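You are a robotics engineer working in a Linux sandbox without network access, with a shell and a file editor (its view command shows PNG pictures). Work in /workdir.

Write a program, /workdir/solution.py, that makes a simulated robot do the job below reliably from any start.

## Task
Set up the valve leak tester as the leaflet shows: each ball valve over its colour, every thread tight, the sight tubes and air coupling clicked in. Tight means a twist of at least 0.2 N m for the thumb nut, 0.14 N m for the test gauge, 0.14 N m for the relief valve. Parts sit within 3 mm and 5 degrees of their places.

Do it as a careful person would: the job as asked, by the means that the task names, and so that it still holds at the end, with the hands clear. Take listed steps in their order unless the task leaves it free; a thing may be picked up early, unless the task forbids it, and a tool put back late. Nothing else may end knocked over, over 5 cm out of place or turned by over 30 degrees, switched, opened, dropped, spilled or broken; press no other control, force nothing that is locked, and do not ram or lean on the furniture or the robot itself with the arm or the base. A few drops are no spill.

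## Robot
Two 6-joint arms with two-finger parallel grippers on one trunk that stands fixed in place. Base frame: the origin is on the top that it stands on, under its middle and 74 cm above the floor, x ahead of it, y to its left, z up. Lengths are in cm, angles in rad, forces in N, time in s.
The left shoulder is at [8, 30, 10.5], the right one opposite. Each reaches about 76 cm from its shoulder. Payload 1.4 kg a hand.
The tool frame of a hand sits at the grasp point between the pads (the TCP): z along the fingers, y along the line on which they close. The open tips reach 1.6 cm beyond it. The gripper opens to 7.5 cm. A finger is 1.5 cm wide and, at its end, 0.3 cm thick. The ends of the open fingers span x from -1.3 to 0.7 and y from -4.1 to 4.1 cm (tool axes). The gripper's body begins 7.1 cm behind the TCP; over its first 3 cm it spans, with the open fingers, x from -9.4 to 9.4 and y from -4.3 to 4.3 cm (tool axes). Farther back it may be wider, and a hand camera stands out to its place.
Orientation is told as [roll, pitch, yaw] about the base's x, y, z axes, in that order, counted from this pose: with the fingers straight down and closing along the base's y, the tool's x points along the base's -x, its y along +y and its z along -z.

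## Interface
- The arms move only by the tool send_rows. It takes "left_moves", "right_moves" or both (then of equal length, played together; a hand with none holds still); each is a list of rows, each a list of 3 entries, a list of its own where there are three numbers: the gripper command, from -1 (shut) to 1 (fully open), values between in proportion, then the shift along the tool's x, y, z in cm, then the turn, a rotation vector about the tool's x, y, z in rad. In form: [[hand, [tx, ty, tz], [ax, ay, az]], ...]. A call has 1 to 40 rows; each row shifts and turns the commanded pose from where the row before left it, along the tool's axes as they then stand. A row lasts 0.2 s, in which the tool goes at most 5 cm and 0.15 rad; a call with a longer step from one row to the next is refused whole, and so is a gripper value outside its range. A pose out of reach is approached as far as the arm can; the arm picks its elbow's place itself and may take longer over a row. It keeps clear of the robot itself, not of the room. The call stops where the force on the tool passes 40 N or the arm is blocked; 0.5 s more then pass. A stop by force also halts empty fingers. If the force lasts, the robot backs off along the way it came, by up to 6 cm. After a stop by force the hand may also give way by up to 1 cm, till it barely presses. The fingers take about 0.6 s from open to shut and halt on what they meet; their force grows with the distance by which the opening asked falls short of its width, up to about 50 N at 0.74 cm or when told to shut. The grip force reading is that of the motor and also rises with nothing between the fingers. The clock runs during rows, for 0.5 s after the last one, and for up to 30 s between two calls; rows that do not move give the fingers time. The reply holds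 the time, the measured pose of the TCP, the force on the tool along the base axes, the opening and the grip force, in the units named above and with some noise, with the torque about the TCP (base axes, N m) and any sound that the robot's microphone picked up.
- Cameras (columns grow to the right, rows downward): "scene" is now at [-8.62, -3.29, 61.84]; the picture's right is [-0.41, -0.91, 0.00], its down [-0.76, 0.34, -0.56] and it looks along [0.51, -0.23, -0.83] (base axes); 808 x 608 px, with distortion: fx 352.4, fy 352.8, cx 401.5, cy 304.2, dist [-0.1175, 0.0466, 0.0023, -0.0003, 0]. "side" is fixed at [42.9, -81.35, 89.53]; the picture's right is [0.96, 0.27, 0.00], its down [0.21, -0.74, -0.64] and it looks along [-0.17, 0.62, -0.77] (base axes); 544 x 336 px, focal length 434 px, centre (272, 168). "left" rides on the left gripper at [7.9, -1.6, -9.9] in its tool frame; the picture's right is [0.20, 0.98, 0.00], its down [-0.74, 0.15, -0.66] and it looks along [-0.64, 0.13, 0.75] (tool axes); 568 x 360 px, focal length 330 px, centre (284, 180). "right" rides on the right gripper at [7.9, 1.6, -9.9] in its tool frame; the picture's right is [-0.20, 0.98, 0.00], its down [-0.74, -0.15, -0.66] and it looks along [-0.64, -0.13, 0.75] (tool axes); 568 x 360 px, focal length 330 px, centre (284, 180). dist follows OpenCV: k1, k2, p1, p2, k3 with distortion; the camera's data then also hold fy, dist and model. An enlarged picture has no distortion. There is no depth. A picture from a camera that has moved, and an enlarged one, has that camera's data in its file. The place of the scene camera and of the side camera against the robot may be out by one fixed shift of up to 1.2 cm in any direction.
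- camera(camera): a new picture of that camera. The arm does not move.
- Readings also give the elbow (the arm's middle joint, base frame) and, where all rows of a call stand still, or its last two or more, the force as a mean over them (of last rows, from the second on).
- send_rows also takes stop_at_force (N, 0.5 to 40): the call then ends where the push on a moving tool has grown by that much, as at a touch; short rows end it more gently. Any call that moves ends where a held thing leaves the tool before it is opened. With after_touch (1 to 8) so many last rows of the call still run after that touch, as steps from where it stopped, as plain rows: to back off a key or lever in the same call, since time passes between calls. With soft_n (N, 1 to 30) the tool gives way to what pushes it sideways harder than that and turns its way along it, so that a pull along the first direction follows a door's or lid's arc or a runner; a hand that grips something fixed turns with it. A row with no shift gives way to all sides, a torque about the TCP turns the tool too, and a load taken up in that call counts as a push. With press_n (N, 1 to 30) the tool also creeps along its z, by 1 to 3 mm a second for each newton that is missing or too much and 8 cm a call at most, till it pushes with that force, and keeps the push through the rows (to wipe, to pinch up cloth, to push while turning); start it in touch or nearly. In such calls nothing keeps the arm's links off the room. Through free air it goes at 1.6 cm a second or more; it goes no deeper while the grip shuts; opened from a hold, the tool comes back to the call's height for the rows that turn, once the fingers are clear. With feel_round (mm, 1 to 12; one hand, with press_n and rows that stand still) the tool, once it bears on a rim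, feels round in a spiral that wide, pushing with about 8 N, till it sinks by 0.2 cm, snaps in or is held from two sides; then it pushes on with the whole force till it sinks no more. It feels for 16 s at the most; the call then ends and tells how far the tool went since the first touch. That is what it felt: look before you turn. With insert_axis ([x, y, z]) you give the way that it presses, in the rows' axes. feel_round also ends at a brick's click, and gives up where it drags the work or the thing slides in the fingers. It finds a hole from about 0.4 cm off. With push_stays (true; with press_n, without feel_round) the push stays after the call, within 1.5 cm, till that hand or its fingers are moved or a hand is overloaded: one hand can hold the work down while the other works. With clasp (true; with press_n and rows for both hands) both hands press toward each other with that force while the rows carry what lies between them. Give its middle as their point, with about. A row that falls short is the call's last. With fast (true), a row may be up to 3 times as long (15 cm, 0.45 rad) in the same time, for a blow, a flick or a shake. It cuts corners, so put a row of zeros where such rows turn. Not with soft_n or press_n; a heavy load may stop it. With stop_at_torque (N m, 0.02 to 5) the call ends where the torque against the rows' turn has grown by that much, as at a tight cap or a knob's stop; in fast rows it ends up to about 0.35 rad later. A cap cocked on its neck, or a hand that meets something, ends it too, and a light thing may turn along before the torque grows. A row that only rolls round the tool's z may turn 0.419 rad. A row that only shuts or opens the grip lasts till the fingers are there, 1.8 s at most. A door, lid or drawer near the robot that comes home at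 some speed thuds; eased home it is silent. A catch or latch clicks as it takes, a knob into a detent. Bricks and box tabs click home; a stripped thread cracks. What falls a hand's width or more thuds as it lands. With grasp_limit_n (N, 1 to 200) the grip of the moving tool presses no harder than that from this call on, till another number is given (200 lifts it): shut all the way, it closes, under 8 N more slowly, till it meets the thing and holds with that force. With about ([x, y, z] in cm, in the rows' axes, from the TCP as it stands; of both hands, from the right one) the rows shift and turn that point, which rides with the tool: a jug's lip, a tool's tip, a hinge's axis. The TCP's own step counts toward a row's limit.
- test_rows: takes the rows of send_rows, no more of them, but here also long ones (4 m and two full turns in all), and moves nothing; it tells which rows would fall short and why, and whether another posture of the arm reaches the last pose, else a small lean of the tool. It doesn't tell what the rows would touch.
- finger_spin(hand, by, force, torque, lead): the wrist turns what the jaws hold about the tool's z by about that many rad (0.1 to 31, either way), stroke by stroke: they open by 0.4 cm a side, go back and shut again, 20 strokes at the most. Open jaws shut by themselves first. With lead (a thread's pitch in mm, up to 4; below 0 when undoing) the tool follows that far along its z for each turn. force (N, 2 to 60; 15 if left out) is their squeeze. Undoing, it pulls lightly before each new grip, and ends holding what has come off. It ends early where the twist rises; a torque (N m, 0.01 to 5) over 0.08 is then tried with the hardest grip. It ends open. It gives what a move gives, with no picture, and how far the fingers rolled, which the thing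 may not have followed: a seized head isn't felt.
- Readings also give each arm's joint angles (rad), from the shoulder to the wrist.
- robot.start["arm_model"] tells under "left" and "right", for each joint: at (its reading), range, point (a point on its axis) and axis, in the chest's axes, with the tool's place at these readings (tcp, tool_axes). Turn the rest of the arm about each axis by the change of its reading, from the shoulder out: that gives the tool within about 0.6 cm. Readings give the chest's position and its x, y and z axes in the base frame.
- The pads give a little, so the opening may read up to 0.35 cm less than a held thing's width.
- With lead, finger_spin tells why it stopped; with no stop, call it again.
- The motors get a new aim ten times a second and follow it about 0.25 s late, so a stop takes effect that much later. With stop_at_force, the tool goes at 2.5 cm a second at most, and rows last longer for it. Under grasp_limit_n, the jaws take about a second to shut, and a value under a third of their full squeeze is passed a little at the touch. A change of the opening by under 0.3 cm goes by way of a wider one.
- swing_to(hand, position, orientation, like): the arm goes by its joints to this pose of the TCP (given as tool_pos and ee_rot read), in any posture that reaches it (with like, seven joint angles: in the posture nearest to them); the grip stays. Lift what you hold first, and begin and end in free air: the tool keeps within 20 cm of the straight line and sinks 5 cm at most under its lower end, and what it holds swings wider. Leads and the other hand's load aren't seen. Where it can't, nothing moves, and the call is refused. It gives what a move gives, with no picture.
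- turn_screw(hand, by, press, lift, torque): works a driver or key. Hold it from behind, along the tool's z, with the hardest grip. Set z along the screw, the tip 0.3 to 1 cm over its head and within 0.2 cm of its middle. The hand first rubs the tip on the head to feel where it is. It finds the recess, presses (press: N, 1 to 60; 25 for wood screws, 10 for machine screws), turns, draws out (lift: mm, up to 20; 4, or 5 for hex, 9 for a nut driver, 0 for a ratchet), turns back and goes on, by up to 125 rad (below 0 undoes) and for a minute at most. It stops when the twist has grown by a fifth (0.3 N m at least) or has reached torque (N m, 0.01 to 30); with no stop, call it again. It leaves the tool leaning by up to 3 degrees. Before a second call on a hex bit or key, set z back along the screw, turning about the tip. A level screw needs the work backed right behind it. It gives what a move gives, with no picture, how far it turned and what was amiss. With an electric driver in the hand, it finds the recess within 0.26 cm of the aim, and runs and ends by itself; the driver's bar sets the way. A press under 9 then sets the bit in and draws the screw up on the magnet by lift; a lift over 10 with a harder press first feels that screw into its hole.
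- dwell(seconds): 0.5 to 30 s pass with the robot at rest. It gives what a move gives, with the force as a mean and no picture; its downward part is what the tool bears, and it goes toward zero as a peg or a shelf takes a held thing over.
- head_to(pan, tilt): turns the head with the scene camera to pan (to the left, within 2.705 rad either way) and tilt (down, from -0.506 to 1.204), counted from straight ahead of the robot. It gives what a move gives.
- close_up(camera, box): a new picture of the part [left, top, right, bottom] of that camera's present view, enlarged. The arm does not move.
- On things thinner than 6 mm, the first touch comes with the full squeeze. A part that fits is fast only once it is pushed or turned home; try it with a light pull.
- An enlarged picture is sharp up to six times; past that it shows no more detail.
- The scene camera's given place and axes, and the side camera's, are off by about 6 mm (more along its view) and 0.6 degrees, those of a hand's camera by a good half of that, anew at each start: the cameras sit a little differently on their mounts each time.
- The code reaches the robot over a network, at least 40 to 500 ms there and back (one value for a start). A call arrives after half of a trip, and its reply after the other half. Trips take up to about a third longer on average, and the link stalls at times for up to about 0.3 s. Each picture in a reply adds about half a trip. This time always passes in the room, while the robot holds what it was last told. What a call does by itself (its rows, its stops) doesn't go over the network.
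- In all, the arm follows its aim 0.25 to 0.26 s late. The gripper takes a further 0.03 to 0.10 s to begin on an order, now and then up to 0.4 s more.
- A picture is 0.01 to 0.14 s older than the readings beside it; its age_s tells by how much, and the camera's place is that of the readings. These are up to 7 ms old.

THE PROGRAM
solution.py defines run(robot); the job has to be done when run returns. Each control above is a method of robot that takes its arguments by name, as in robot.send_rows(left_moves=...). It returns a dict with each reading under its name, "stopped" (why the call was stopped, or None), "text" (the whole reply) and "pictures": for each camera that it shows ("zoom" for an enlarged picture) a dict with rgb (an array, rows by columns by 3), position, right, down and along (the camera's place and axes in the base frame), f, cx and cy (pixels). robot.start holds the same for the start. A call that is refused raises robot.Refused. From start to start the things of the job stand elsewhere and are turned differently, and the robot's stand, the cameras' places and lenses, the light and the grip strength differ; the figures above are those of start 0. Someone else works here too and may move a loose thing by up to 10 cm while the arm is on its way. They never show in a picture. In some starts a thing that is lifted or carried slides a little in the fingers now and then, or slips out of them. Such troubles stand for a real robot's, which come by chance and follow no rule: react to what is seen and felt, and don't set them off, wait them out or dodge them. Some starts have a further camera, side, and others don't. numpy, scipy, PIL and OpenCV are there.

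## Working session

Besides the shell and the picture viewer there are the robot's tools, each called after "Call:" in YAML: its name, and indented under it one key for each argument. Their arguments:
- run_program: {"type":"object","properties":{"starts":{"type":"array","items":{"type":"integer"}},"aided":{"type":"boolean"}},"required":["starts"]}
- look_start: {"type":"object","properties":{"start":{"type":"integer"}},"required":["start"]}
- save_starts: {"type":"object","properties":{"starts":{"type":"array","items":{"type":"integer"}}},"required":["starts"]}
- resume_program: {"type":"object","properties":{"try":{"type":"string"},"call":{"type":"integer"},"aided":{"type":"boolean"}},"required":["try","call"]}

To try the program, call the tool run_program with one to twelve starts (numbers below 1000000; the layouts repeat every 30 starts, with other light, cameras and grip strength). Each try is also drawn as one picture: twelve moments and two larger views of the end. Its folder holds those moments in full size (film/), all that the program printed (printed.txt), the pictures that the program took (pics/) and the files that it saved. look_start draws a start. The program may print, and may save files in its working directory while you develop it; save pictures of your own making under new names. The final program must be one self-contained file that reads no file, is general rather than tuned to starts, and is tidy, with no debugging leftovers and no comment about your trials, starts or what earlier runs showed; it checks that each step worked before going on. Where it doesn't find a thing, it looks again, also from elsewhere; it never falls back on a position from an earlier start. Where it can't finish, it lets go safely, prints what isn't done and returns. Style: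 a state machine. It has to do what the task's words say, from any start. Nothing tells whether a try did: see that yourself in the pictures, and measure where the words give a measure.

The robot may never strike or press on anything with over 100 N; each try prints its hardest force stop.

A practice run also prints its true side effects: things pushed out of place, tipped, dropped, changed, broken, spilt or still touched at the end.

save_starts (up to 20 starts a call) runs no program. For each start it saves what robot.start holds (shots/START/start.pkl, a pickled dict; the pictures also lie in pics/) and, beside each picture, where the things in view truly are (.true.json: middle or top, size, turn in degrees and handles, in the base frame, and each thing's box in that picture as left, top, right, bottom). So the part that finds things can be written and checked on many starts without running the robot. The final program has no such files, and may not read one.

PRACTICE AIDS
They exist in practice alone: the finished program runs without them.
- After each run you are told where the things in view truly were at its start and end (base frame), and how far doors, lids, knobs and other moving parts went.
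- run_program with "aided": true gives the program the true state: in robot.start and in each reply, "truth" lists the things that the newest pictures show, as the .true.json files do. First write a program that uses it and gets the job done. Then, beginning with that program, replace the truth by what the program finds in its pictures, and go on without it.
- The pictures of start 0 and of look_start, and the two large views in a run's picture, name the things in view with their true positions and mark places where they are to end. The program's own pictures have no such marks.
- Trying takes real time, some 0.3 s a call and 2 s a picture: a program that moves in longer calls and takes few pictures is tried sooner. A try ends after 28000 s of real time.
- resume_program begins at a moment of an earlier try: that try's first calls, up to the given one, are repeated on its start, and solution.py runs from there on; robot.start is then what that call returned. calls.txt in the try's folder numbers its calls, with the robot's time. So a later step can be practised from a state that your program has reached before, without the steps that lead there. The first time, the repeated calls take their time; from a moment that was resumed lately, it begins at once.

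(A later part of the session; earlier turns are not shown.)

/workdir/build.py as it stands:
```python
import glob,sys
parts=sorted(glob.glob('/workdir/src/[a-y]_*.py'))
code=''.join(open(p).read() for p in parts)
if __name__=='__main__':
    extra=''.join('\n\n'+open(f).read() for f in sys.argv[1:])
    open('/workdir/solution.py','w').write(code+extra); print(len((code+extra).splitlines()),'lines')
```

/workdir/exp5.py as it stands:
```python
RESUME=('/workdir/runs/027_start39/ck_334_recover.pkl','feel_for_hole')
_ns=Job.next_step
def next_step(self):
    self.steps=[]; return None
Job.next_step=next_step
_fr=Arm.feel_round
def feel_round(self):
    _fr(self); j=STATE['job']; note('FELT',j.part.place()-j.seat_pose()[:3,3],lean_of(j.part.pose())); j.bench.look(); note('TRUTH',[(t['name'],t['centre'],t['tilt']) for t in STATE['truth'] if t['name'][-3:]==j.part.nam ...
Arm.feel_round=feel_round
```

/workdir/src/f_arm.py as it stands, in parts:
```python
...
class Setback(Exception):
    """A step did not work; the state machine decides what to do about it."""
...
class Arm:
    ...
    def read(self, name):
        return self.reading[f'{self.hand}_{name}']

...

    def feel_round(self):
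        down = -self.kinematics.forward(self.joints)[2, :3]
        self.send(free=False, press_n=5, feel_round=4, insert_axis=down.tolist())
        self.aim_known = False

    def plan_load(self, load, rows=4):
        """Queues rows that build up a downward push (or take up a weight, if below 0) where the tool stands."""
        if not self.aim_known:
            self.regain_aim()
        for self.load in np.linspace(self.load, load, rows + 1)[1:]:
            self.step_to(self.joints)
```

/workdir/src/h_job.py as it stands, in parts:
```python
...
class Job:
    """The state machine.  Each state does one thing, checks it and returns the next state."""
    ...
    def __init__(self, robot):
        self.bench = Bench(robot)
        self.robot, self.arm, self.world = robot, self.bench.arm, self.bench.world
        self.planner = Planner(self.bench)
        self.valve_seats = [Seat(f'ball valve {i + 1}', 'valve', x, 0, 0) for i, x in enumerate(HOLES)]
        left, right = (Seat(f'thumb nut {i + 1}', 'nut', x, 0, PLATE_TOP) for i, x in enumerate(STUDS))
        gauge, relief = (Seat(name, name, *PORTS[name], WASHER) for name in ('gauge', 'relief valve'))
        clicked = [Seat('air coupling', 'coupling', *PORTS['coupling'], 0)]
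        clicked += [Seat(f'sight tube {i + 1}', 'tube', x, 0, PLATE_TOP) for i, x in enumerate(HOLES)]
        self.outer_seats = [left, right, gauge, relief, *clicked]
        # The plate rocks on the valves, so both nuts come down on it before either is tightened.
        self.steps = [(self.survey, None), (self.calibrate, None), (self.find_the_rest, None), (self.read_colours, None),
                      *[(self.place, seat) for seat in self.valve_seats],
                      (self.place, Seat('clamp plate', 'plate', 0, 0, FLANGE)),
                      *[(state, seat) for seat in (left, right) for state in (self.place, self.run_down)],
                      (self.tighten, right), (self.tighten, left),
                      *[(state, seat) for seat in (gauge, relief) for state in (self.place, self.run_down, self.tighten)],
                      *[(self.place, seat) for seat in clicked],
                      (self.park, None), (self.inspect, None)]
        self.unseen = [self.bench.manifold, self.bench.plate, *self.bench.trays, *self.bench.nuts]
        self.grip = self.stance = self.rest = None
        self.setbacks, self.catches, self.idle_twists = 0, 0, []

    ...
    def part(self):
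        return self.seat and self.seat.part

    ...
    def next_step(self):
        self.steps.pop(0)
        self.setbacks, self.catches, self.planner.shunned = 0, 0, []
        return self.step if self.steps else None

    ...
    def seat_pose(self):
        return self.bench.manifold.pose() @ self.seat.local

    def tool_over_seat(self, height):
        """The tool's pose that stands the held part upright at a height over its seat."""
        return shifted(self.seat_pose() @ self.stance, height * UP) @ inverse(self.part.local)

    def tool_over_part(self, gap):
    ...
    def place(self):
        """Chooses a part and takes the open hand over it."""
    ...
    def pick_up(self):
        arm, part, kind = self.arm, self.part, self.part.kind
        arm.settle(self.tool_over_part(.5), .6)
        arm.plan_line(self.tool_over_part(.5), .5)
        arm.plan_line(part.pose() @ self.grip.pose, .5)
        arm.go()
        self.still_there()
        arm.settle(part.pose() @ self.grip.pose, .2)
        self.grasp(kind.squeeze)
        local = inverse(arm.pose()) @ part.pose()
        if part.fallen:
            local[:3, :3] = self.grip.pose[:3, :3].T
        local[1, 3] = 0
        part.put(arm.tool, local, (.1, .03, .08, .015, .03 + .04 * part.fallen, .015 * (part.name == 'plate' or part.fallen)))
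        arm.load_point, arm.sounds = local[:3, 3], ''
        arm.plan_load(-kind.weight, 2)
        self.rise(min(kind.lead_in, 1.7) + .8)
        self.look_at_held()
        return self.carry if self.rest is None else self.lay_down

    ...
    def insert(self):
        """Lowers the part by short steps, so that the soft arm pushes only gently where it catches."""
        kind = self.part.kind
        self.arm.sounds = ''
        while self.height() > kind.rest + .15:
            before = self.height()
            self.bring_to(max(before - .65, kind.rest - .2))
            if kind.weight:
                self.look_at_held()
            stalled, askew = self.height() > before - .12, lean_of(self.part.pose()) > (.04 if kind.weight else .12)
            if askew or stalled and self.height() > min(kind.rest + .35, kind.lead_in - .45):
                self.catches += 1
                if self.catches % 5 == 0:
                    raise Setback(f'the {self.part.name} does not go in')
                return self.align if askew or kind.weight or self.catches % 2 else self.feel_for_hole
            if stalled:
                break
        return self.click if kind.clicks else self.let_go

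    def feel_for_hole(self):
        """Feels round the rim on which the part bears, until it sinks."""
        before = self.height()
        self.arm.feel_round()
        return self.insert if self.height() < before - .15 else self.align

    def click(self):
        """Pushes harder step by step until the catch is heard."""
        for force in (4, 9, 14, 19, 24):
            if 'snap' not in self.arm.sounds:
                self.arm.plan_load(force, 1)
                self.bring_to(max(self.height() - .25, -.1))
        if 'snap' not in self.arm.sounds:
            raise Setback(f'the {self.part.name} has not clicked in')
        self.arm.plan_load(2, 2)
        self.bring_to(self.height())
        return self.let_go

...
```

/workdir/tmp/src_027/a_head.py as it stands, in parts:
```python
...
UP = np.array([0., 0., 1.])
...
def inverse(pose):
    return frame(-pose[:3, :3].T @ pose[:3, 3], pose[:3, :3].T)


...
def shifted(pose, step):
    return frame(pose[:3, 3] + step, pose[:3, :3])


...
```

```bash
cd /workdir; cat dev.py full.py drop2.py; cat tmp/f.sh; cat par.sh
```

```text
# ---- development wrapper: logging, overlays, checkpoints
import pickle, os, sys, time, json
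np.set_printoptions(suppress=True,linewidth=220,precision=3)
LOG=open('log.txt','a'); STATE={'n':0,'job':None,'calls':0,'truth':[]}
def note(*a):
    j=STATE['job']; LOG.write(f"[{STATE['calls']} {j.arm.reading['clock'] if j and j.arm else 0:.0f}] "+' '.join(f'{x:.3f}' if isinstance(x,(float,np.floating)) else str(x) for x in a)+'\n'); LOG.flush()
class Spy:
    def __init__(s,r): s._r=r; s.start=r.start; s.Refused=r.Refused; STATE['truth']=r.start.get('truth',[])
    def __getattr__(s,k):
        f=getattr(s._r,k)
        def g(**a):
            r=f(**a); STATE['calls']+=1
            if r.get('truth'): STATE['truth']=r['truth']
            if k not in('camera','close_up'):
                h=STATE['job'].arm.hand; rows=a.get(h+'_moves',[])
                extra=[l for l in r['text'].split('\n') if l and 'joints allow' not in l and not any(l.startswith(p) for p in ('clock','left_','right_','chest','head'))]
                note(' ',k,len(rows) or '',{x:(np.round(y,2).tolist() if isinstance(y,list) else y) for x,y in a.items() if x not in('left_moves','right_moves','hand','position','orientation')} or '','t',r.get('clock'),'F',r.get(h+'_contact_force'),'M',r.get(h+'_moment'),'o',r.get(h+'_opening'),r.get(h+'_gripper_force'),*extra)
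            return r
        return g
_fit=World.fit
def fit(self,view,things,least=.55,keep=True,anew=False):
    before=[apply(inverse(view.eye.pose()),t.place()) for t in things[:1]]; t0=time.process_time()
    q=_fit(self,view,things,least,keep,anew); r=self.rate(view,things)
    if not q and keep and r[2]>=25 and STATE.get('dumps',0)<25 and STATE['job'] is not None:
        STATE['dumps']=STATE.get('dumps',0)+1; _P(open(f'fail_{view.no:03d}_{things[0].name[:5]}.pkl','wb')).dump((STATE['job'],view.picture,view.eye,view.mat,things))
    d=view.eye.pose()[:3,:3]@(apply(inverse(view.eye.pose()),things[0].place())-before[0])
    (things[0].name=='finger' and q>.7) or note('fit',getattr(view,'no',''),things[0].name,len(things),round(q,2),'rate',np.round(r,2),'moved',np.round(d,2),f'{time.process_time()-t0:.1f}s')
    if not hasattr(view,'over'): view.over=cv2.resize(view.rgb[:,:,::-1],None,fx=2,fy=2,interpolation=cv2.INTER_CUBIC)
    if keep:
        for s in self.sights(view,things):
            for p in s.edge_pixels()[0]: cv2.circle(view.over,tuple(np.round(((p+.5)*2-.5)*16).astype(int)),12,(0,255,255) if q else (0,0,255),-1,cv2.LINE_AA,4)
        cv2.imwrite(f'v{view.no:03d}.jpg',view.over)
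    return q
World.fit=fit
_view=View.__init__
def vinit(self,*a): _view(self,*a); self.picture=a[0]; self.no=STATE['n']; STATE['n']+=1
View.__init__=vinit
_send=Arm.send
def send(self,*a,**o):
    goal=self.planned; q0=self.kinematics.from_reading(self.read('joint angles')); want=self.joints; l0=getattr(self,'l0',q0*0); l1=self.lag; ok=_send(self,*a,**o); self.l0=self.lag; open('lag.txt','a').write(json.dumps([x.tolist() for x in (q0,want,self.joints,l0,l1,self.lag)])+'\n'); note('   miss',np.round(self.miss(goal),2),'deg',np.round(np.degrees(turn_of(self.pose()[:3,:3]@goal[:3,:3].T)),1),'lag',(self.lag*1000).round().astype(int),'at',np.round(self.pose()[:3,3],1)); return ok
Arm.send=send
def vs_truth(job):
    names={'valve':'ball valve','plate':'clamp plate','nut':'thumb nut','gauge':'test gauge','relief valve':'relief valve','tube':'sight tube'}; o=[]
    for n in job.world.nodes:
        c=[np.array([*t['centre'][:2],t['foot_top_z'][1]]) for t in STATE['truth'] if t['name']==names.get(n.name)]
        if c:
            p=apply(n.pose(),[0,0,KINDS[n.name].top]); d=min((p-x for x in c),key=norm)
            if norm(d)<2.5: o.append(f'{n.name[:5]}{np.round(d,1).tolist()}')
    note('vs truth',*o)
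class _P(pickle.Pickler):
    def persistent_id(s,o):
        if isinstance(o,Spy): return 'robot'
        if isinstance(o,Kind): return 'kind  '+[k for k,v in KINDS.items() if v is o][0]
        if isinstance(o,type) and globals().get(o.__name__) is o and o.__module__==__name__: return 'class '+o.__name__
def save(job,tag):
    _P(open(f"ck_{STATE['calls']}_{tag}.pkl",'wb')).dump((job,STATE['n'],STATE['calls'])); note('checkpoint',tag)
def restore(robot,path):
    u=pickle.Unpickler(open(path,'rb')); u.persistent_load=lambda k: robot if k=='robot' else KINDS[k[6:]] if k[:4]=='kind' else globals()[k[6:]]
    job,STATE['n'],STATE['calls']=u.load(); STATE['job']=job; job.arm.tool.__dict__.setdefault('zeroing',np.zeros((24,3))); return job
_search=search
def search(view,thing,*a):
    t0=time.process_time(); f=_search(view,thing,*a); note('search',view.no,thing.name,[(round(float(q),2),p[:2,3].round(1).tolist()) for q,p in f if q>.4],f'{time.process_time()-t0:.1f}s'); return f
def true_of(name,p):
    c=[t for t in STATE['truth'] if t['name']==name]
    return min(c,key=lambda t:norm(np.array(t['centre'])-p)) if c else None
def guarded(f):
    def run(robot):
        import traceback
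        try: f(Spy(robot))
        except Exception as e: note(traceback.format_exc()); print('ERR',repr(e))
    return run
def look_at(job,tag,size=10):
    v=job.bench.look(); z=job.bench.look_closer(v,job.part.place(),size); cv2.imwrite(f'z_{tag}.png',z.rgb[:,:,::-1])
_run=Job.run
def _wrap(name):
    f=getattr(Job,name)
    def g(self):
        note('STATE',name,self.seat.label if self.steps and self.seat else '')
        if name in('recover','look_for','give_up') or name=='place' and self.seat.label in('clamp plate','thumb nut 1','gauge','air coupling') and not self.setbacks:
            import traceback; name=='place' or note(STATE.get('why','')); save(self,name)
            if name!='place':
                note('TRUTH',[(t['name'],t['centre'],t['yaw'],t['tilt']) for t in STATE['truth']])
        try: return f(self)
        except Exception as e:
            import traceback; note('SETBACK',repr(e),[f'{x.name}:{x.lineno}' for x in traceback.extract_tb(e.__traceback__)[1:]]); raise
    g.__name__=name; setattr(Job,name,g)
for _n in 'survey calibrate find_the_rest read_colours place pick_up carry align insert feel_for_hole click let_go run_down tighten look_for recover verify search study lay_down park inspect give_up'.split(): _wrap(_n)
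_sh=Job.seated_height
def _seated(self,*a):
    h=_sh(self,*a); note('SEATED',h,self.part.local[:3,3],lean_of(self.part.local)); return h
Job.seated_height=_seated
_bt=Job.bring_to
def _bring(self,h,free=False):
    _bt(self,h,free); note('OFF',h,self.part.place()-self.seat_pose()[:3,3],'lean',lean_of(self.part.pose()),'held',self.part.local[:3,3])
Job.bring_to=_bring
def _resume(job,first):
    real=Job.step; used=[]
    def once(s):
        if used: return real.fget(s)
        used.append(1); return first
    Job.step=property(once); job.run()
_rec=Bench.recognise
def _recognise(self,view,part,place,guesses=()):
    t0=time.process_time(); close,found=_rec(self,view,part,place,guesses); top=sorted(found,key=lambda p:-p[0])[:4]
    note('RECOGNISE',part.name,np.round(place,1),[(round(float(m),2),round(float(np.degrees(lean_of(p)))),np.round(apply(p,part.shape.middle()),1).tolist()) for m,p in top],f'{time.process_time()-t0:.0f}s')
    if top:
        part.put(None,top[0][1],FIXED); o=close.rgb[:,:,::-1].copy()
        for p in self.world.sights(close,[part])[0].edge_pixels()[0]: cv2.circle(o,tuple(np.round(p*16).astype(int)),12,(0,255,255),-1,cv2.LINE_AA,4)
        cv2.imwrite(f'r{STATE["calls"]:04d}.jpg',o); part.put(None,frame(AWAY),FIXED)
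    return close,found
Bench.recognise=_recognise
_bw=Planner.best_way
def _best_way(self,part,seat):
    t0=time.process_time(); g,st,rest=_bw(self,part,seat)
    if part.fallen:
        tool=st@g.pose; note('WAY lean',np.degrees(lean_of(part.pose())),'at',np.round(part.middle(),1),'grip',np.degrees(np.arctan2(g.pose[0,2],-g.pose[2,2])),g.width,'tool tilt',np.degrees(np.arctan2(-tool[2,0],-tool[2,2])),'cost',self.awkwardness(tool,g.opening,Room(self.bench,part)),'rest',rest is not None and (np.round(rest[:3,3],1),np.degrees(lean_of(rest))),f'{time.process_time()-t0:.0f}s')
    return g,st,rest
Planner.best_way=_best_way
@guarded
def run(robot):
    if RESUME: job=restore(robot,RESUME[0]); job.steps=[(getattr(job,s.__name__),t) for s,t in job.steps]; getattr(job,RESUME[1]); _resume(job,getattr(job,RESUME[1])); return
    job=STATE['job']=Job(robot); job.run()
RESUME=None
# experiment: open the fingers in mid-carry, so that the recovery has to run
def pick_drops(robot):
    s=robot.start; rng=np.random.default_rng(int(s['pictures']['scene']['rgb'][::20,::20].sum()))
    first=rng.choice(['valve','valve','valve','air coupling','air coupling','clamp plate','thumb nut 1','thumb nut 2','gauge','relief valve'])
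    return [f'ball valve {rng.integers(1,7)}' if first=='valve' else str(first),f'sight tube {rng.integers(1,7)}']
_carry=Job.carry
def carry(self):
    todo=STATE.setdefault('drops',pick_drops(self.robot) if not RESUME else [])
    if self.seat.label in todo:
        todo.remove(self.seat.label); real=self.robot.send_rows; arm=self.arm; rng=np.random.default_rng(STATE['calls']); key=arm.hand+'_moves'
        def once(**a):
            del self.robot.send_rows
            rows=a[key]; n=int(rng.integers(3,len(rows)+1)); rows=[list(r) for r in rows[:n]]
            for r in rows[-2:]: r[0]=2*(self.grip.width+1.5)/7.5-1
            real(**{key:rows}); note('FORCED DROP',self.seat.label,n,len(a[key])); print('FORCED DROP',self.seat.label); r=dict(real(**{key:[[-1,[0,0,0],[0,0,0]]]})); r['stopped']='dropped'; return r
        self.robot.send_rows=once
    return _carry(self)
carry.__name__='carry'; Job.carry=carry
_recover=Job.recover
def recover(self):
    if STATE['calls']>1200: self.setbacks=99; print('CAPPED'); return self.step
    return _recover(self)
recover.__name__='recover'; Job.recover=recover
f () { sed -n "/^\[$2 /,/^\[$3 /p" runs/${RUN:-027}_start$1/log.txt | sed -e "s/np.float64//g; s/send_rows//; s/ t [0-9.]* F/ F/; s/grasp_limit_n/lim/; s/  */ /g; s/\[ /[/g; s/^\[\([0-9]*\) [0-9]*\]/\1/" | grep -v "TRUTH\|checkpoint\|^[0-9]* $" | cut -c1-${4:-250}; }
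s () { grep "SETBACK\|FORCED\|WAY" runs/${RUN:-027}_start$1/log.txt | sed -e "s/np.float64//g" | cut -c1-${2:-200}; }
#!/bin/bash
# par.sh script args... : runs the script once per arg, two at a time
s=$1; shift; printf '%s\n' "$@" | OMP_NUM_THREADS=1 OPENBLAS_NUM_THREADS=1 xargs -P2 -I{} sh -c "python3 $s {} > tmp/o{}.txt 2>&1"
```

```bash
cd /workdir; cat runs/028_start39/log.txt | cut -c1-420
```

```text
[334 661] STATE feel_for_hole thumb nut 2
[335 661]   send_rows 1 {'press_n': 5, 'feel_round': 4, 'insert_axis': [0.06, 0.0, 1.0]} t 677.900 F [0.5, 0.8, 7.5] M [-0.03, 0.05, -0.04] o 2.700 30.900 the left tool went since the first touch: [0.01, 0.05, 0.0]
[335 678]    miss [-0.01 -0.01 -0.05] deg [-0.7  0.4 -0.4] lag [ -3  12  26 -26   6   6] at [23.4 20.3  8.1]
[335 678] FELT [-0.091 -0.026  1.305] 0.018
[336 678] TRUTH [('thumb nut', [25.4, 20.4, 6.6], 3), ('thumb nut', [25.7, 47.8, 5.1], 0)]
[336 678] STATE align thumb nut 2
[337 678]   swing_to   t 679.100 F [-0.2, -0.4, 3.6] M [0.01, 0.04, 0.02] o 2.700 30.600
[338 679]   send_rows 4  t 680.500 F [1.1, 1.5, -2.5] M [-0.08, -0.03, -0.01] o 2.700 29.700
[338 680]    miss [-0.06  0.09  0.12] deg [-0.3 -0.2 -0.2] lag [ -9 -12 -13   7  12  14] at [23.4 20.4  9.1]
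[338 680] OFF 2.150 [-0.058  0.084  2.267] lean 0.005 held [-0.009  0.04   2.532]
[339 680] fit 154 nut 1 0.840 rate [ 0.83  1.   56.  ] moved [0. 0. 0.] 0.0s
[339 680] fit 154 nut 1 0.840 rate [ 0.83  1.   56.  ] moved [0. 0. 0.] 0.0s
[339 680] fit 154 nut 1 0.840 rate [ 0.84  1.   56.  ] moved [0. 0. 0.] 0.0s
[339 680] fit 154 manifold 9 0.870 rate [  0.87   1.   266.  ] moved [-0.02 -0.04  0.01] 0.2s
[340 680]   send_rows 4  t 682.700 F [-1.3, 0.9, 1.0] M [-0.03, 0.03, 0.01] o 2.700 30.100
[340 683]    miss [-0.04  0.06 -0.03] deg [ 0.1  0.  -0. ] lag [-6  7  1 -2  7  7] at [23.4 20.3  8.7]
[340 683] STATE insert thumb nut 2
[341 683]   send_rows 4  t 684.100 F [0.0, 0.0, 4.2] M [-0.02, 0.0, -0.03] o 2.700 30.500
[341 684]    miss [-0.13 -0.1   0.12] deg [-0.1  0.  -0.1] lag [-1 10 10 -6 -7  4] at [23.3 20.2  8.2]
[341 684] OFF 1.268 [-0.126 -0.1    1.388] lean 0.004 held [-0.011  0.043  2.528]
[342 684]   send_rows 4  t 685.500 F [0.9, -1.9, 7.7] M [0.03, 0.05, 0.03] o 2.700 31.000
[342 686]    miss [-0.06  0.04  0.6 ] deg [ 0.  -0.1 -0.2] lag [  6  15  26 -26   8  -8] at [23.4 20.3  8.2]
[342 686] OFF 0.738 [-0.059  0.039  1.338] lean 0.002 held [-0.011  0.043  2.528]
[342 686] STATE feel_for_hole thumb nut 2
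[343 686]   send_rows 1 {'press_n': 5, 'feel_round': 4, 'insert_axis': [0.06, -0.0, 1.0]} t 702.400 F [1.6, -1.4, 6.8] M [0.05, 0.12, 0.01] o 2.700 30.000 the left tool went since the first touch: [0.05, 0.0, 0.0]
[343 702]    miss [-0.08 -0.12 -0.02] deg [ 0.9  1.  -0.4] lag [ 17  -8  42 -42   3 -12] at [23.4 20.2  8.2]
[343 702] FELT [-0.152 -0.071  1.323] 0.025
[344 702] TRUTH [('thumb nut', [25.4, 20.3, 6.6], 3), ('thumb nut', [25.7, 47.8, 5.1], 0)]
[344 702] STATE align thumb nut 2
[345 702]   swing_to   t 703.500 F [2.7, -1.3, 3.0] M [0.09, -0.05, 0.04] o 2.700 30.400
[346 704]   send_rows 4  t 704.900 F [0.3, -0.1, -1.8] M [0.01, -0.03, 0.05] o 2.700 30.600
[346 705]    miss [-0.03 -0.02  0.18] deg [-0.3 -0.4 -0.4] lag [  6 -12 -10   8  -8  -4] at [23.4 20.3  9.2]
[346 705] OFF 2.150 [-0.022 -0.027  2.334] lean 0.007 held [-0.011  0.043  2.528]
[347 705] fit 156 nut 1 0.830 rate [ 0.83  1.   56.  ] moved [0. 0. 0.] 0.0s
[347 705] fit 156 nut 1 0.840 rate [ 0.83  1.   56.  ] moved [0. 0. 0.] 0.1s
[347 705] fit 156 nut 1 0.830 rate [ 0.83  1.   56.  ] moved [ 0.01 -0.   -0.  ] 0.0s
[347 705] fit 156 manifold 9 0.880 rate [  0.88   0.96 261.  ] moved [ 0.   -0.02 -0.  ] 0.2s
[348 705]   send_rows 4  t 707.000 F [-0.6, 0.6, -0.1] M [0.03, -0.03, 0.0] o 2.700 30.100
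[348 707]    miss [-0.21  0.03 -0.05] deg [-0.1  0.3  0.1] lag [ 4 11  2 -3 -4  6] at [23.3 20.3  8.7]
[349 707]   send_rows 3  t 708.200 F [-2.0, 1.6, -1.4] M [-0.03, -0.03, -0.01] o 2.700 30.600
[349 708]    miss [-0.11  0.13 -0.02] deg [ 0.3  0.1 -0.5] lag [ -3   8 -13   2   4  -4] at [23.4 20.4  8.8]
[350 708]   send_rows 4  t 709.600 F [-2.6, 1.1, -2.2] M [0.05, -0.04, -0.05] o 2.700 30.600
[350 710]    miss [ 0.01 -0.   -0.06] deg [-0.   0.3  0.1] lag [ 2  1 -8 -3 -6  8] at [23.5 20.3  8.7]
[350 710] STATE insert thumb nut 2
[351 710]   send_rows 4  t 711.100 F [2.3, -2.4, 1.0] M [0.02, 0.03, -0.02] o 2.700 30.800
[351 711]    miss [ 0.12 -0.07 -0.06] deg [ 0.1 -0.5 -0. ] lag [-1 -5  8  5  4  4] at [23.6 20.2  8. ]
[351 711] OFF 1.243 [ 0.13  -0.073  1.185] lean 0.005 held [-0.018  0.044  2.53 ]
[352 711]   send_rows 4  t 712.500 F [-1.9, -1.2, 2.7] M [0.18, -0.18, 0.03] o 2.700 29.900
[352 712]    miss [ 0.09 -0.09 -0.03] deg [-0.4 -0.2 -0. ] lag [ 3  8  8  4 -5 -9] at [23.6 20.2  7.3]
[352 712] OFF 0.535 [ 0.097 -0.098  0.503] lean 0.006 held [-0.018  0.044  2.53 ]
[352 712] STATE let_go thumb nut 2
[353 712]   send_rows 1  t 713.500 F [0.5, 0.6, 1.1] M [0.04, 0.01, 0.01] o 4.190 0.100
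[354 714]   send_rows 5  t 715.100 F [-0.5, -1.2, -2.5] M [0.03, -0.04, 0.0] o 4.190 0.100
[354 715]    miss [-0.1   0.1   0.11] deg [-0.3 -0.1  0.1] lag [ -2 -12 -14   6  -3  -3] at [23.4 20.4  9.4]
[355 715] fit 157 manifold 10 0.870 rate [  0.87   0.94 325.  ] moved [ 0.01 -0.04 -0.03] 0.2s
[355 715] SEATED 0.655 [13.817  0.09   2.155] 0.002
```

```bash
cd /workdir; sed -i 's/feel_round=4,/feel_round=9,/' src/f_arm.py; python3 build.py dev.py full.py exp5.py
```

```text
2406 lines
```

Call:
resume_program:
  try: "027_start39"
  call: 334
  aided: true

```text
start 39: the program ran to its end; ended at 768 s after 50 calls; force stops 0; side effects: none; picture: runs/029_start39/film.png
truly, at the start (base frame, cm): ball valve middle [23.7, 60.1, 2.3], turned -174.0 degrees; ball valve middle [27.8, 65.1, 2.3], turned -174.0 degrees; ball valve middle [28.7, 56.0, 2.3], turned -174.0 degrees; ball valve middle [23.2, 64.7, 2.3], turned -174.0 degrees; ball valve middle [28.3, 60.5, 2.3], turned -174.0 degrees; ball valve middle [24.1, 55.5, 2.3], turned -174.0 degrees; clamp plate middle [43.1, 31.4, 1.8], turned -80.0 degrees; thumb nut middle [45.8, 53.5, 0.8], turned 151.0 degrees; thumb nut middle [38.2, 58.9, 0.8], turned 164.0 degrees; sight tube middle [15.1, 9.6, 3.8], turned -167.0 degrees; sight tube middle [16.1, 5.1, 3.8], turned -167.0 degrees; sight tube middle [17.1, 0.6, 3.8], turned -167.0 degrees; sight tube middle [19.6, 10.6, 3.8], turned -167.0 degrees; sight tube middle [20.6, 6.1, 3.8], turned -167.0 degrees; sight tube middle [21.6, 1.6, 3.8], turned -167.0 degrees; test gauge middle [44.3, 5.6, 2.6], turned -90.0 degrees
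truly, at the end (base frame, cm): ball valve middle [25.7, 43.0, 2.8], turned 169.0 degrees; ball valve middle [25.7, 25.0, 2.8], turned -166.0 degrees; ball valve middle [25.7, 35.8, 2.8], turned 153.0 degrees; ball valve middle [25.7, 32.2, 2.8], turned 114.0 degrees; ball valve middle [25.7, 28.6, 2.8], turned 134.0 degrees; ball valve middle [25.7, 39.4, 2.8], turned 155.0 degrees; clamp plate middle [25.7, 34.1, 3.7], turned -90.0 degrees; thumb nut middle [25.7, 20.2, 5.8], turned 79.0 degrees; thumb nut middle [25.7, 47.8, 5.1], turned -69.0 degrees; sight tube middle [15.1, 9.6, 3.8], turned -167.0 degrees; sight tube middle [16.1, 5.1, 3.8], turned -167.0 degrees; sight tube middle [17.1, 0.6, 3.8], turned -167.0 degrees; sight tube middle [19.6, 10.6, 3.8], turned -167.0 degrees; sight tube middle [20.6, 6.1, 3.8], turned -167.0 degrees; sight tube middle [21.6, 1.6, 3.8], turned -167.0 degrees; test gauge middle [44.3, 5.6, 2.6], turned -90.0 degrees
Setback: the nut does not go in.
The leak tester is set up.
```

```bash
cd /workdir; grep -v "fit \|miss" runs/029_start39/log.txt | cut -c1-260
```

```text
[334 661] STATE feel_for_hole thumb nut 2
[335 661]   send_rows 1 {'press_n': 5, 'feel_round': 9, 'insert_axis': [0.06, 0.0, 1.0]} t 677.900 F [-3.0, 3.9, 5.9] M [0.04, 0.06, -0.01] o 2.700 30.500 the left tool went since the first touch: [0.09, -0.03, 0.01]
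[335 678] FELT [-0.035 -0.031  1.292] 0.053
[336 678] TRUTH [('thumb nut', [25.5, 20.4, 6.6], 5), ('thumb nut', [25.7, 47.8, 5.1], 0)]
[336 678] STATE align thumb nut 2
[337 678]   swing_to   t 679.100 F [2.5, -0.9, 3.5] M [0.04, 0.01, 0.02] o 2.700 30.500
[338 679]   send_rows 5  t 680.700 F [2.8, -1.1, 0.1] M [0.04, 0.02, 0.0] o 2.700 30.200
[338 681] OFF 2.150 [-0.016  0.12   2.263] lean 0.006 held [-0.008  0.04   2.532]
[340 681]   send_rows 5  t 683.100 F [-2.5, 2.2, -0.6] M [0.05, -0.02, 0.02] o 2.700 31.100
[340 683] STATE insert thumb nut 2
[341 683]   send_rows 4  t 684.500 F [1.0, 1.3, 3.3] M [-0.01, 0.01, 0.05] o 2.700 30.200
[341 684] OFF 1.299 [-0.027  0.028  1.335] lean 0.006 held [-0.011  0.042  2.531]
[342 684]   send_rows 4  t 685.900 F [1.3, -1.4, 8.3] M [0.04, 0.07, -0.02] o 2.700 31.000
[342 686] OFF 0.685 [0.008 0.099 1.297] lean 0.004 held [-0.011  0.042  2.531]
[342 686] STATE feel_for_hole thumb nut 2
[343 686]   send_rows 1 {'press_n': 5, 'feel_round': 9, 'insert_axis': [0.06, 0.0, 1.0]} t 702.700 F [-1.1, 2.1, 7.2] M [0.0, 0.08, -0.03] o 2.700 30.200 the left tool went since the first touch: [0.1, -0.04, 0.01]
[343 703] FELT [ 0.043 -0.023  1.288] 0.046
[344 703] TRUTH [('thumb nut', [25.5, 20.3, 6.6], 5), ('thumb nut', [25.7, 47.8, 5.1], 0)]
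[344 703] STATE align thumb nut 2
[345 703]   swing_to   t 703.900 F [2.9, -2.2, 2.8] M [0.06, 0.04, 0.02] o 2.700 31.000
[346 704]   send_rows 5  t 705.600 F [2.8, 1.0, 0.0] M [-0.03, 0.01, -0.03] o 2.700 30.900
[346 706] OFF 2.150 [0.107 0.032 2.185] lean 0.004 held [-0.011  0.042  2.531]
[348 706]   send_rows 4  t 707.800 F [0.6, 0.3, 0.4] M [0.02, 0.0, -0.03] o 2.700 30.800
[348 708] STATE insert thumb nut 2
[349 708]   send_rows 4  t 709.200 F [0.4, -0.8, 2.9] M [0.0, 0.02, -0.04] o 2.700 30.700
[349 709] OFF 1.303 [-0.042  0.1    1.34 ] lean 0.005 held [-0.017  0.045  2.531]
[350 709]   send_rows 4  t 710.600 F [1.5, -2.1, 8.2] M [0.07, 0.09, 0.02] o 2.700 30.800
[350 711] OFF 0.690 [-0.022  0.035  1.304] lean 0.006 held [-0.017  0.045  2.531]
[350 711] STATE align thumb nut 2
[351 711]   send_rows 4  t 712.100 F [0.2, 0.9, -1.9] M [-0.07, -0.02, -0.03] o 2.700 30.200
[351 712] OFF 2.150 [0.057 0.047 2.232] lean 0.005 held [-0.017  0.045  2.531]
[353 712]   send_rows 4  t 714.000 F [-0.5, -0.8, 1.8] M [0.07, 0.0, 0.05] o 2.700 30.500
[353 714] STATE insert thumb nut 2
[354 714]   send_rows 4  t 715.500 F [1.0, 0.8, 1.2] M [-0.02, 0.05, -0.04] o 2.700 30.100
[354 716] OFF 1.334 [-0.054  0.03   1.342] lean 0.005 held [-0.02   0.049  2.53 ]
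[355 716]   send_rows 4  t 716.900 F [0.9, -1.7, 8.2] M [0.06, 0.01, 0.03] o 2.700 30.700
[355 717] OFF 0.692 [-0.023  0.094  1.304] lean 0.002 held [-0.02   0.049  2.53 ]
[355 717] STATE feel_for_hole thumb nut 2
[356 717]   send_rows 1 {'press_n': 5, 'feel_round': 9, 'insert_axis': [0.06, 0.01, 1.0]} t 733.700 F [-1.3, 3.0, 6.8] M [0.0, 0.14, -0.04] o 2.700 30.600 the left tool went since the first touch: [0.08, -0.03, 0.01]
[356 734] FELT [-0.016 -0.063  1.282] 0.049
[357 734] TRUTH [('thumb nut', [25.5, 20.4, 6.6], 5), ('thumb nut', [25.7, 47.8, 5.1], 0)]
[357 734] STATE align thumb nut 2
[358 734]   swing_to   t 734.800 F [3.2, -2.7, 3.2] M [0.05, 0.02, 0.0] o 2.700 30.500
[359 735]   send_rows 5  t 736.400 F [2.7, -1.5, 0.7] M [0.02, 0.0, 0.0] o 2.700 30.400
[359 736] OFF 2.150 [-0.086  0.118  2.22 ] lean 0.003 held [-0.02   0.049  2.53 ]
[361 736]   send_rows 4  t 738.400 F [-2.0, 1.2, -1.0] M [0.02, 0.02, 0.02] o 2.700 30.500
[361 738] STATE insert thumb nut 2
[362 738]   send_rows 4  t 739.800 F [0.0, 1.4, 2.7] M [-0.02, 0.0, -0.02] o 2.700 30.600
[362 740] OFF 1.293 [-0.044  0.161  1.356] lean 0.006 held [-0.024  0.05   2.533]
[363 740]   send_rows 4  t 741.500 F [2.3, 0.2, 7.5] M [0.04, 0.06, 0.04] o 2.700 30.800
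[363 742] OFF 0.706 [-0.005  0.089  1.29 ] lean 0.002 held [-0.024  0.05   2.533]
[363 742] STATE align thumb nut 2
[364 742]   send_rows 4  t 742.900 F [-1.5, 1.1, -1.2] M [0.04, -0.06, -0.07] o 2.700 30.700
[364 743] OFF 2.150 [-0.099  0.079  1.833] lean 0.015 held [-0.024  0.05   2.533]
[366 743]   send_rows 4  t 745.400 F [1.6, 1.0, -0.3] M [-0.04, 0.04, -0.04] o 2.700 30.700
[367 745]   send_rows 6  t 747.200 F [-0.4, 0.3, 0.7] M [-0.04, -0.05, 0.04] o 2.700 30.300
[368 747]   send_rows 3  t 748.400 F [-2.0, 0.1, -1.8] M [-0.01, 0.04, 0.01] o 2.700 30.100
[368 748] STATE insert thumb nut 2
[369 748]   send_rows 4  t 749.800 F [1.8, -0.4, 4.4] M [0.03, 0.04, 0.0] o 2.700 30.700
[369 750] OFF 1.173 [-0.259  0.025  1.367] lean 0.009 held [-0.029  0.051  2.535]
[370 750]   send_rows 4  t 751.300 F [1.5, -1.4, 9.2] M [0.01, 0.06, 0.04] o 2.700 30.500
[370 751] OFF 0.717 [-0.182  0.165  1.352] lean 0.007 held [-0.029  0.051  2.535]
[370 751] SETBACK Setback('the nut does not go in') ['insert:2025']
[370 751] STATE recover thumb nut 2
[370 751] 
[370 751] checkpoint recover
[370 751] TRUTH [('ball valve', [25.7, 43.0, 2.8], 169.0, 0), ('ball valve', [25.7, 25.0, 2.8], -166.0, 0), ('ball valve', [25.7, 35.8, 2.8], 153.0, 0), ('ball valve', [25.7, 32.2, 2.8], 114.0, 0), ('ball valve', [25.7, 28.6, 2.8], 134.0, 0), ('ball valve', [2
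[371 751]   dwell  {'seconds': 1} t 752.900 F [2.4, -1.2, 8.3] M [-0.02, 0.05, 0.08] o 2.700 29.900
[372 753]   swing_to   t 753.800 F [2.0, -1.4, 5.0] M [0.0, 0.03, 0.03] o 2.700 30.700
[373 754]   send_rows 4  t 755.200 F [0.1, -1.0, -2.2] M [-0.03, 0.01, 0.05] o 2.700 30.200
[374 755] STATE carry thumb nut 2
[375 755]   send_rows 8  t 758.000 F [2.4, -1.3, 0.0] M [0.1, 0.02, -0.02] o 2.700 29.900
[376 758] STATE align thumb nut 2
[377 758]   send_rows 4  t 760.100 F [-0.6, 0.7, 1.2] M [0.01, 0.03, -0.02] o 2.700 30.900
[377 760] OFF 2.150 [-0.092 -0.052  2.149] lean 0.007 held [-0.035  0.054  2.532]
[379 760]   send_rows 3  t 762.300 F [0.9, 1.1, 1.5] M [-0.04, 0.02, -0.03] o 2.700 30.300
[379 762] STATE insert thumb nut 2
[380 762]   send_rows 4  t 763.800 F [-0.6, -1.6, 1.4] M [0.08, -0.02, 0.03] o 2.700 30.700
[380 764] OFF 1.272 [-0.029  0.003  1.359] lean 0.007 held [-0.032  0.055  2.526]
[381 764]   send_rows 4  t 765.200 F [0.5, 0.3, 1.3] M [-0.02, 0.04, -0.04] o 2.700 30.200
[381 765] OFF 0.709 [0.138 0.005 0.771] lean 0.006 held [-0.032  0.055  2.526]
[381 765] STATE let_go thumb nut 2
[382 765]   send_rows 1  t 766.200 F [0.6, -0.5, 0.7] M [-0.01, 0.02, -0.03] o 4.190 0.000
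[383 766]   send_rows 5  t 767.900 F [-0.3, 0.6, -1.8] M [0.0, -0.02, -0.03] o 4.190 0.000
[384 768] SEATED 0.661 [13.802  0.081  2.161] 0.002
```

```bash
cd /workdir; python3 - <<'E'
import re
p='src/f_arm.py'; s=open(p).read()
a=s.index("    def feel_round(self):"); b=s.index("    def plan_load(")
s=s[:a]+s[b:]; open(p,'w').write(s)
p='src/h_job.py'; s=open(p).read()
a=s.index("    def feel_for_hole(self):"); b=s.index("    def click(self):")
s=s[:a]+s[b:]
s=s.replace("""                self.catches += 1
                if self.catches % 5 == 0:
                    raise Setback(f'the {self.part.name} does not go in')
                return self.align if askew or kind.weight or self.catches % 2 else self.feel_for_hole
""","""                self.catches.append((self.part.place() - self.seat_pose()[:3, 3]) * [1, 1, 0])
                if len(self.catches) % 6 == 0:
                    raise Setback(f'the {self.part.name} does not go in')
                return self.align
""")
s=s.replace("self.setbacks, self.catches, self.idle_twists = 0, 0, []","self.setbacks, self.catches, self.idle_twists = 0, [], []")
s=s.replace("self.setbacks, self.catches, self.planner.shunned = 0, 0, []","self.setbacks, self.planner.shunned = 0, []")
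s=s.replace("""        arm.load_point, arm.sounds = local[:3, 3], ''
""","""        arm.load_point, arm.sounds, self.catches = local[:3, 3], '', []
""")
s=s.replace("""        return shifted(self.seat_pose() @ self.stance, height * UP) @ inverse(self.part.local)
""","""        return shifted(self.seat_pose() @ self.stance, self.sidestep() + height * UP) @ inverse(self.part.local)

    def sidestep(self):
        \"\"\"Where the hole most likely is, from where it seems to be, given the spots at which the part has caught.\"\"\"
        spots = np.mgrid[-10:11, -10:11, 0:1].reshape(3, -1).T * .04
        chance = np.exp(-(norm(spots) / .21) ** 2)
        for spot in self.catches[-10:]:
            chance *= 1 - (.5 if self.part.kind.weight else .8) * np.exp(-(norm(spots - spot) / .23) ** 2)
        return spots[chance.argmax()]
""")
open(p,'w').write(s)
E
sed -i 's/ feel_for_hole / /' full.py
cat > exp5.py <<'E'
RESUME=('/workdir/runs/027_start39/ck_334_recover.pkl','align')
def next_step(self):
    self.steps=[]; return None
Job.next_step=next_step
_restore=restore
def restore(robot,path):
    job=_restore(robot,path); job.catches=[(job.part.place()-job.seat_pose()[:3,3])*[1,1,0]]; return job
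E
python3 - <<'E'
import numpy as np
norm=lambda v: np.linalg.norm(v,axis=-1)
spots = np.mgrid[-10:11, -10:11, 0:1].reshape(3, -1).T * .04
for f in (.8,.5):
  c=[]
  for k in range(10):
    chance = np.exp(-(norm(spots) / .21) ** 2)
    for s in c: chance*=1-f*np.exp(-(norm(spots-s)/.23)**2)
    c.append(spots[chance.argmax()])
  print(np.round(c,2)[:,:2].tolist())
E
python3 build.py dev.py full.py exp5.py
```

```text
[[0.0, 0.0], [-0.12, -0.08], [0.12, 0.12], [0.12, -0.16], [-0.12, 0.16], [0.24, 0.0], [-0.08, -0.24], [-0.28, 0.04], [0.04, 0.28], [0.12, -0.28]]
[[0.0, 0.0], [0.0, 0.0], [-0.12, -0.04], [0.12, 0.08], [0.08, -0.16], [-0.08, 0.16], [-0.12, -0.16], [0.2, 0.0], [-0.2, 0.12], [0.08, 0.24]]
2401 lines
```

Call:
resume_program:
  try: "027_start39"
  call: 334
  aided: true

```text
start 39: the program ran to its end; ended at 680 s after 16 calls; force stops 0; side effects: none; picture: runs/030_start39/film.png
truly, at the start (base frame, cm): ball valve middle [23.7, 60.1, 2.3], turned -174.0 degrees; ball valve middle [27.8, 65.1, 2.3], turned -174.0 degrees; ball valve middle [28.7, 56.0, 2.3], turned -174.0 degrees; ball valve middle [23.2, 64.7, 2.3], turned -174.0 degrees; ball valve middle [28.3, 60.5, 2.3], turned -174.0 degrees; ball valve middle [24.1, 55.5, 2.3], turned -174.0 degrees; clamp plate middle [43.1, 31.4, 1.8], turned -80.0 degrees; thumb nut middle [45.8, 53.5, 0.8], turned 151.0 degrees; thumb nut middle [38.2, 58.9, 0.8], turned 164.0 degrees; sight tube middle [15.1, 9.6, 3.8], turned -167.0 degrees; sight tube middle [16.1, 5.1, 3.8], turned -167.0 degrees; sight tube middle [17.1, 0.6, 3.8], turned -167.0 degrees; sight tube middle [19.6, 10.6, 3.8], turned -167.0 degrees; sight tube middle [20.6, 6.1, 3.8], turned -167.0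 degrees; sight tube middle [21.6, 1.6, 3.8], turned -167.0 degrees; test gauge middle [44.3, 5.6, 2.6], turned -90.0 degrees
truly, at the end (base frame, cm): ball valve middle [25.7, 43.0, 2.8], turned 169.0 degrees; ball valve middle [25.7, 25.0, 2.8], turned -166.0 degrees; ball valve middle [25.7, 35.8, 2.8], turned 153.0 degrees; ball valve middle [25.7, 32.2, 2.8], turned 114.0 degrees; ball valve middle [25.7, 28.6, 2.8], turned 134.0 degrees; ball valve middle [25.7, 39.4, 2.8], turned 155.0 degrees; clamp plate middle [25.7, 34.1, 3.7], turned -90.0 degrees; thumb nut middle [25.7, 20.2, 5.8], turned 48.0 degrees; thumb nut middle [25.7, 47.8, 5.1], turned -69.0 degrees; sight tube middle [15.1, 9.6, 3.8], turned -167.0 degrees; sight tube middle [16.1, 5.1, 3.8], turned -167.0 degrees; sight tube middle [17.1, 0.6, 3.8], turned -167.0 degrees; sight tube middle [19.6, 10.6, 3.8], turned -167.0 degrees; sight tube middle [20.6, 6.1, 3.8], turned -167.0 degrees; sight tube middle [21.6, 1.6, 3.8], turned -167.0 degrees; test gauge middle [44.3, 5.6, 2.6], turned -90.0 degrees
The leak tester is set up.
```

```bash
cd /workdir; grep -v "fit \|miss" runs/030_start39/log.txt | cut -c1-200; cat mock.py; python3 build.py
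```

```text
[334 661] STATE align thumb nut 2
[335 661]   send_rows 4  t 662.500 F [-2.2, 0.7, -2.9] M [-0.06, -0.05, 0.01] o 2.700 30.900
[335 662] OFF 2.150 [0.043 0.18  1.96 ] lean 0.010 held [-0.009  0.04   2.532]
[337 662]   send_rows 3  t 664.500 F [-1.5, 0.7, -0.7] M [0.04, -0.02, 0.0] o 2.700 30.800
[338 664]   send_rows 3  t 665.700 F [-1.8, -0.4, 0.3] M [-0.05, 0.01, -0.03] o 2.700 30.600
[338 666] STATE insert thumb nut 2
[339 666]   send_rows 4  t 667.100 F [1.5, -0.5, 3.4] M [-0.05, 0.03, 0.02] o 2.700 30.200
[339 667] OFF 1.384 [0.01  0.129 1.402] lean 0.011 held [-0.011  0.042  2.533]
[340 667]   send_rows 4  t 668.500 F [1.1, -0.2, 7.4] M [0.06, 0.04, 0.07] o 2.700 30.100
[340 668] OFF 0.752 [0.051 0.116 1.307] lean 0.005 held [-0.011  0.042  2.533]
[340 668] STATE align thumb nut 2
[341 668]   send_rows 4  t 670.000 F [0.4, 1.0, -1.8] M [-0.03, -0.02, -0.05] o 2.700 31.000
[341 670] OFF 2.150 [0.034 0.011 2.072] lean 0.011 held [-0.011  0.042  2.533]
[343 670]   send_rows 4  t 672.100 F [1.2, -0.6, 0.1] M [0.04, 0.05, 0.02] o 2.700 30.000
[344 672]   send_rows 3  t 673.300 F [-0.4, 0.6, 0.4] M [-0.01, 0.01, -0.03] o 2.700 30.600
[345 673]   send_rows 3  t 674.500 F [-1.9, 1.2, -1.7] M [0.0, -0.03, 0.02] o 2.700 30.600
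[345 674] STATE insert thumb nut 2
[346 674]   send_rows 4  t 676.000 F [1.7, 0.8, 0.4] M [0.01, 0.01, -0.03] o 2.700 30.700
[346 676] OFF 1.298 [ 0.017 -0.039  1.34 ] lean 0.008 held [-0.017  0.045  2.536]
[347 676]   send_rows 4  t 677.400 F [0.1, -0.7, 2.1] M [0.02, 0.0, 0.0] o 2.700 31.000
[347 677] OFF 0.690 [ 0.182 -0.061  0.799] lean 0.001 held [-0.017  0.045  2.536]
[347 677] STATE let_go thumb nut 2
[348 677]   send_rows 1  t 678.200 F [-0.1, -0.7, 1.4] M [-0.02, 0.0, 0.03] o 4.190 0.000
[349 678]   send_rows 5  t 679.800 F [-0.8, -0.4, -2.2] M [-0.02, -0.04, 0.03] o 4.190 0.000
[350 680] SEATED 0.681 [13.795  0.087  2.181] 0.003
import build, sys, time, pickle, os, json
exec(build.code); import truth
np.set_printoptions(suppress=True,linewidth=220,precision=2)
class Refused(Exception): pass
class Mock:
    Refused=Refused
    def __init__(s,n): s.start=truth.start(n); s.start.setdefault('text',''); s.job=None; s.calls=0; s.rows=0; s.pics=0; s.lim=0; s.worst={}; s.tag=''
    def bind(s,job):
        s.job=job; a=job.arm; s.k=a.kinematics; s.q=a.joints.copy(); s.cmd=s.k.forward(s.q); s.open=7.5
    def reply(s):
        a=s.job.arm; h=a.hand; q=s.q.copy(); k=s.k
        q=np.array(a.joints) if s.follow else q
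        s.q=q.copy(); r=q.copy(); r[0]*=-k.side; r[4]=k.side*(r[4]-PI/2)+PI/2; r[5]*=k.side
        s.calls+=1
        return {'stopped':None,'text':'heard: snap','clock':0,f'{h}_joint angles':[r[0],r[1],0,r[2],r[3],r[4],r[5]],f'{h}_opening':s.open,f'{h}_moment':[0,0,1. if s.lim==200 and s.open>0 and a.width==0 else 0]}
    follow=True
    def send_rows(s,grasp_limit_n=None,**m):
        rows=list(m.values())[0]; s.rows+=len(rows); assert len(rows)<=40
        s.lim=grasp_limit_n or s.lim
        for g,t,r in rows: assert norm(np.array(t))<=5 and norm(np.array(r))<=.15
        w=(rows[-1][0]+1)/2*7.5; s.open=w if w>0 else s.job.grip.width-.05
        return s.reply()
    def swing_to(s,**k): return s.reply()
    def dwell(s,**k): return s.reply()
def place_truth(b,n):
    T=truth.things(n); get=lambda name:[t for t in T if t['name']==name]
    p=truth.start(n)['pictures']['scene']; v=b.view_of('scene',p)
    pl=get('clamp plate'); m=search(v,b.manifold,(30,0),55,.4,72)[0][1]
    if pl and (np.array(pl[0]['centre'])-m[:3,3])@m[:3,1]<0: m=m@frame(axes=rot_z(PI))
    b.manifold.put(None,m,FIXED)
    b.plate.put(None,frame([*pl[0]['centre'][:2],1.2],rot_z(np.radians(pl[0]['yaw']))) if pl else shifted(m@frame([0,16,0]),-1.6*UP),FIXED)
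    for tray,name,dflt in zip(b.trays,('ball valve','sight tube','test gauge'),((-24,-6),(25,-2),(29,15))):
        c=get(name); z=tray.local[2,3]
        if len(c)==6:
            P=np.array([t['centre'][:2] for t in c]); mid=P.mean(0); d=np.linalg.svd(P-mid)[2][0]; tray.put(None,frame([*mid,z],rot_z(np.arctan2(d[1],d[0]))),FIXED)
        elif name=='test gauge' and c: tray.put(None,frame([*c[0]['centre'][:2],z],rot_z(np.radians(c[0]['yaw']))),FIXED)
        else:
            f=search(v,tray,m[:3,3],45,.4,72)[0]; tray.put(None,f[1] if f[0]>.6 else frame([*apply(m,[*dflt,0])[:2],z],m[:3,:3]),FIXED)
    c=[t['centre'][:2] for t in get('thumb nut')]+[apply(m,[-22,14,0])[:2],apply(m,[-26,5,0])[:2]]
    for nut,x in zip(b.nuts,c): nut.put(None,frame([*x,0]),FIXED)
    b.note_cover(v); b.raise_walls()
    b.strip=np.eye(3)[[1,0,2,2,1,0]]
    for valve,c in zip(b.trays[0].family()[1:],(0,1,2,2,1,0)): valve.votes=np.eye(3)[c]*3
World.fit=lambda *a,**k:.9; World.rate=lambda *a:(.9,1,100); Bench.fit=lambda *a,**k:.9
def look(b,c=None): b.robot.pics+=1
Bench.look=look
_step=Arm.step_to
def step(a,j):
    _step(a,j); R=a.robot; job=R.job; pose=a.kinematics.forward(j); b=job.bench
    if R.key!=(len(job.steps),R.tag): R.key=(len(job.steps),R.tag); R.room=Room(b,job.part if job.steps else None); R.pts=R.room.points
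    o=max(a.width,R.open); pts=R.pts[norm(R.pts[:,:2]-pose[:2,3])<16]; g={'self':a.robot_gap(pose,o)}
    if len(pts): g['finger']=a.finger_gap(pose,o,pts); g['body']=a.body_gap(pose,o,np.c_[pts,np.zeros(len(pts))])
    w=b.walls[norm(b.walls[:,:2]-pose[:2,3])<16]
    if len(w): g['wall']=a.body_gap(pose,o,np.c_[w,np.zeros(len(w))])
    f,bd=(R.room.ground_gap(apply(pose,c)).min() for c in a.corners(o)); g['fground']=f; g['bground']=bd
    for k,v in g.items():
        if v<R.worst.get(k,(99,))[0]: R.worst[k]=(round(float(v),1),job.steps and job.seat and job.seat.label,R.tag)
Arm.step_to=step
_bg=Planner.best_way
def bg(p,part,seat):
    t0=time.process_time(); g,st,rest=_bg(p,part,seat); t=np.arctan2(g.pose[0,2],-g.pose[2,2]); t=-t
    if part.fallen: p.arm.robot.info.append(f'\n     WAY {part.name} lean {np.degrees(lean_of(part.pose())):.0f} grip {np.degrees(t):.0f} w{g.width} tool {np.degrees(np.arccos(-(st@g.pose)[2,2])):.0f} cost {p.awkwardness(st@g.pose,g.opening,Room(p.bench,part)):.1f} rest {rest is not None and round(np.degrees(lean_of(rest)))} {time.process_time()-t0:.0f}s')
    elif abs(t)>.01 or g.cost>.5: p.arm.robot.info.append(f'{part.name[:5]}:{t:.2f}'+(f'/{g.cost:.1f}' if part.name=='plate' else ''))
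    return g,st,rest
Planner.best_way=bg
_st=Planner.stroke
def st(p,part):
    r=_st(p,part)
    if r[0]-r[1]<3.5: p.arm.robot.info.append(f'{part.name[:3]}[{r[0]:.1f},{r[1]:.1f}]')
    return r
Planner.stroke=st
for name in 'place pick_up carry insert click let_go run_down tighten recover park lay_down calibrate'.split():
    def w(f,name):
        def g(s): s.robot.tag=name; return f(s)
        g.__name__=name; return g
    setattr(Job,name,w(getattr(Job,name),name))
def survey(s): return s.next_step
for name in ('survey','find_the_rest','read_colours','inspect'): setattr(Job,name,survey)
def study(s): s.part.local=s.part.local.copy(); return s.place
Job.study=study
_sh=Job.seated_height
def sh(s,view=None):
    return _sh(s,1)
Job.seated_height=sh
def click(s): s.bring_to(0); return s.let_go
Job.click=click
if __name__=='__main__':
  for n in map(int,sys.argv[1:]):
    t0=time.time(); R=Mock(n); R.info=[]; R.key=None; job=Job(R); R.bind(job); place_truth(job.bench,n); k=job.arm.kinematics; m=job.bench.manifold.pose()
    print(n,job.arm.hand,'r',[round(float(k.distance(apply(m,[*p,0])))) for p in [(-13.8,0),(0,0),(13.8,0),*PORTS.values()]],'trays',[round(float(k.distance(t.place()))) for t in job.bench.trays+job.bench.nuts+[job.bench.plate]],flush=True)
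    job.run(); print('   ',R.calls,'calls',R.rows,'rows',R.pics,'pics',f'{time.time()-t0:.0f}s',R.worst,' '.join(dict.fromkeys(R.info)),flush=True)
2265 lines
```

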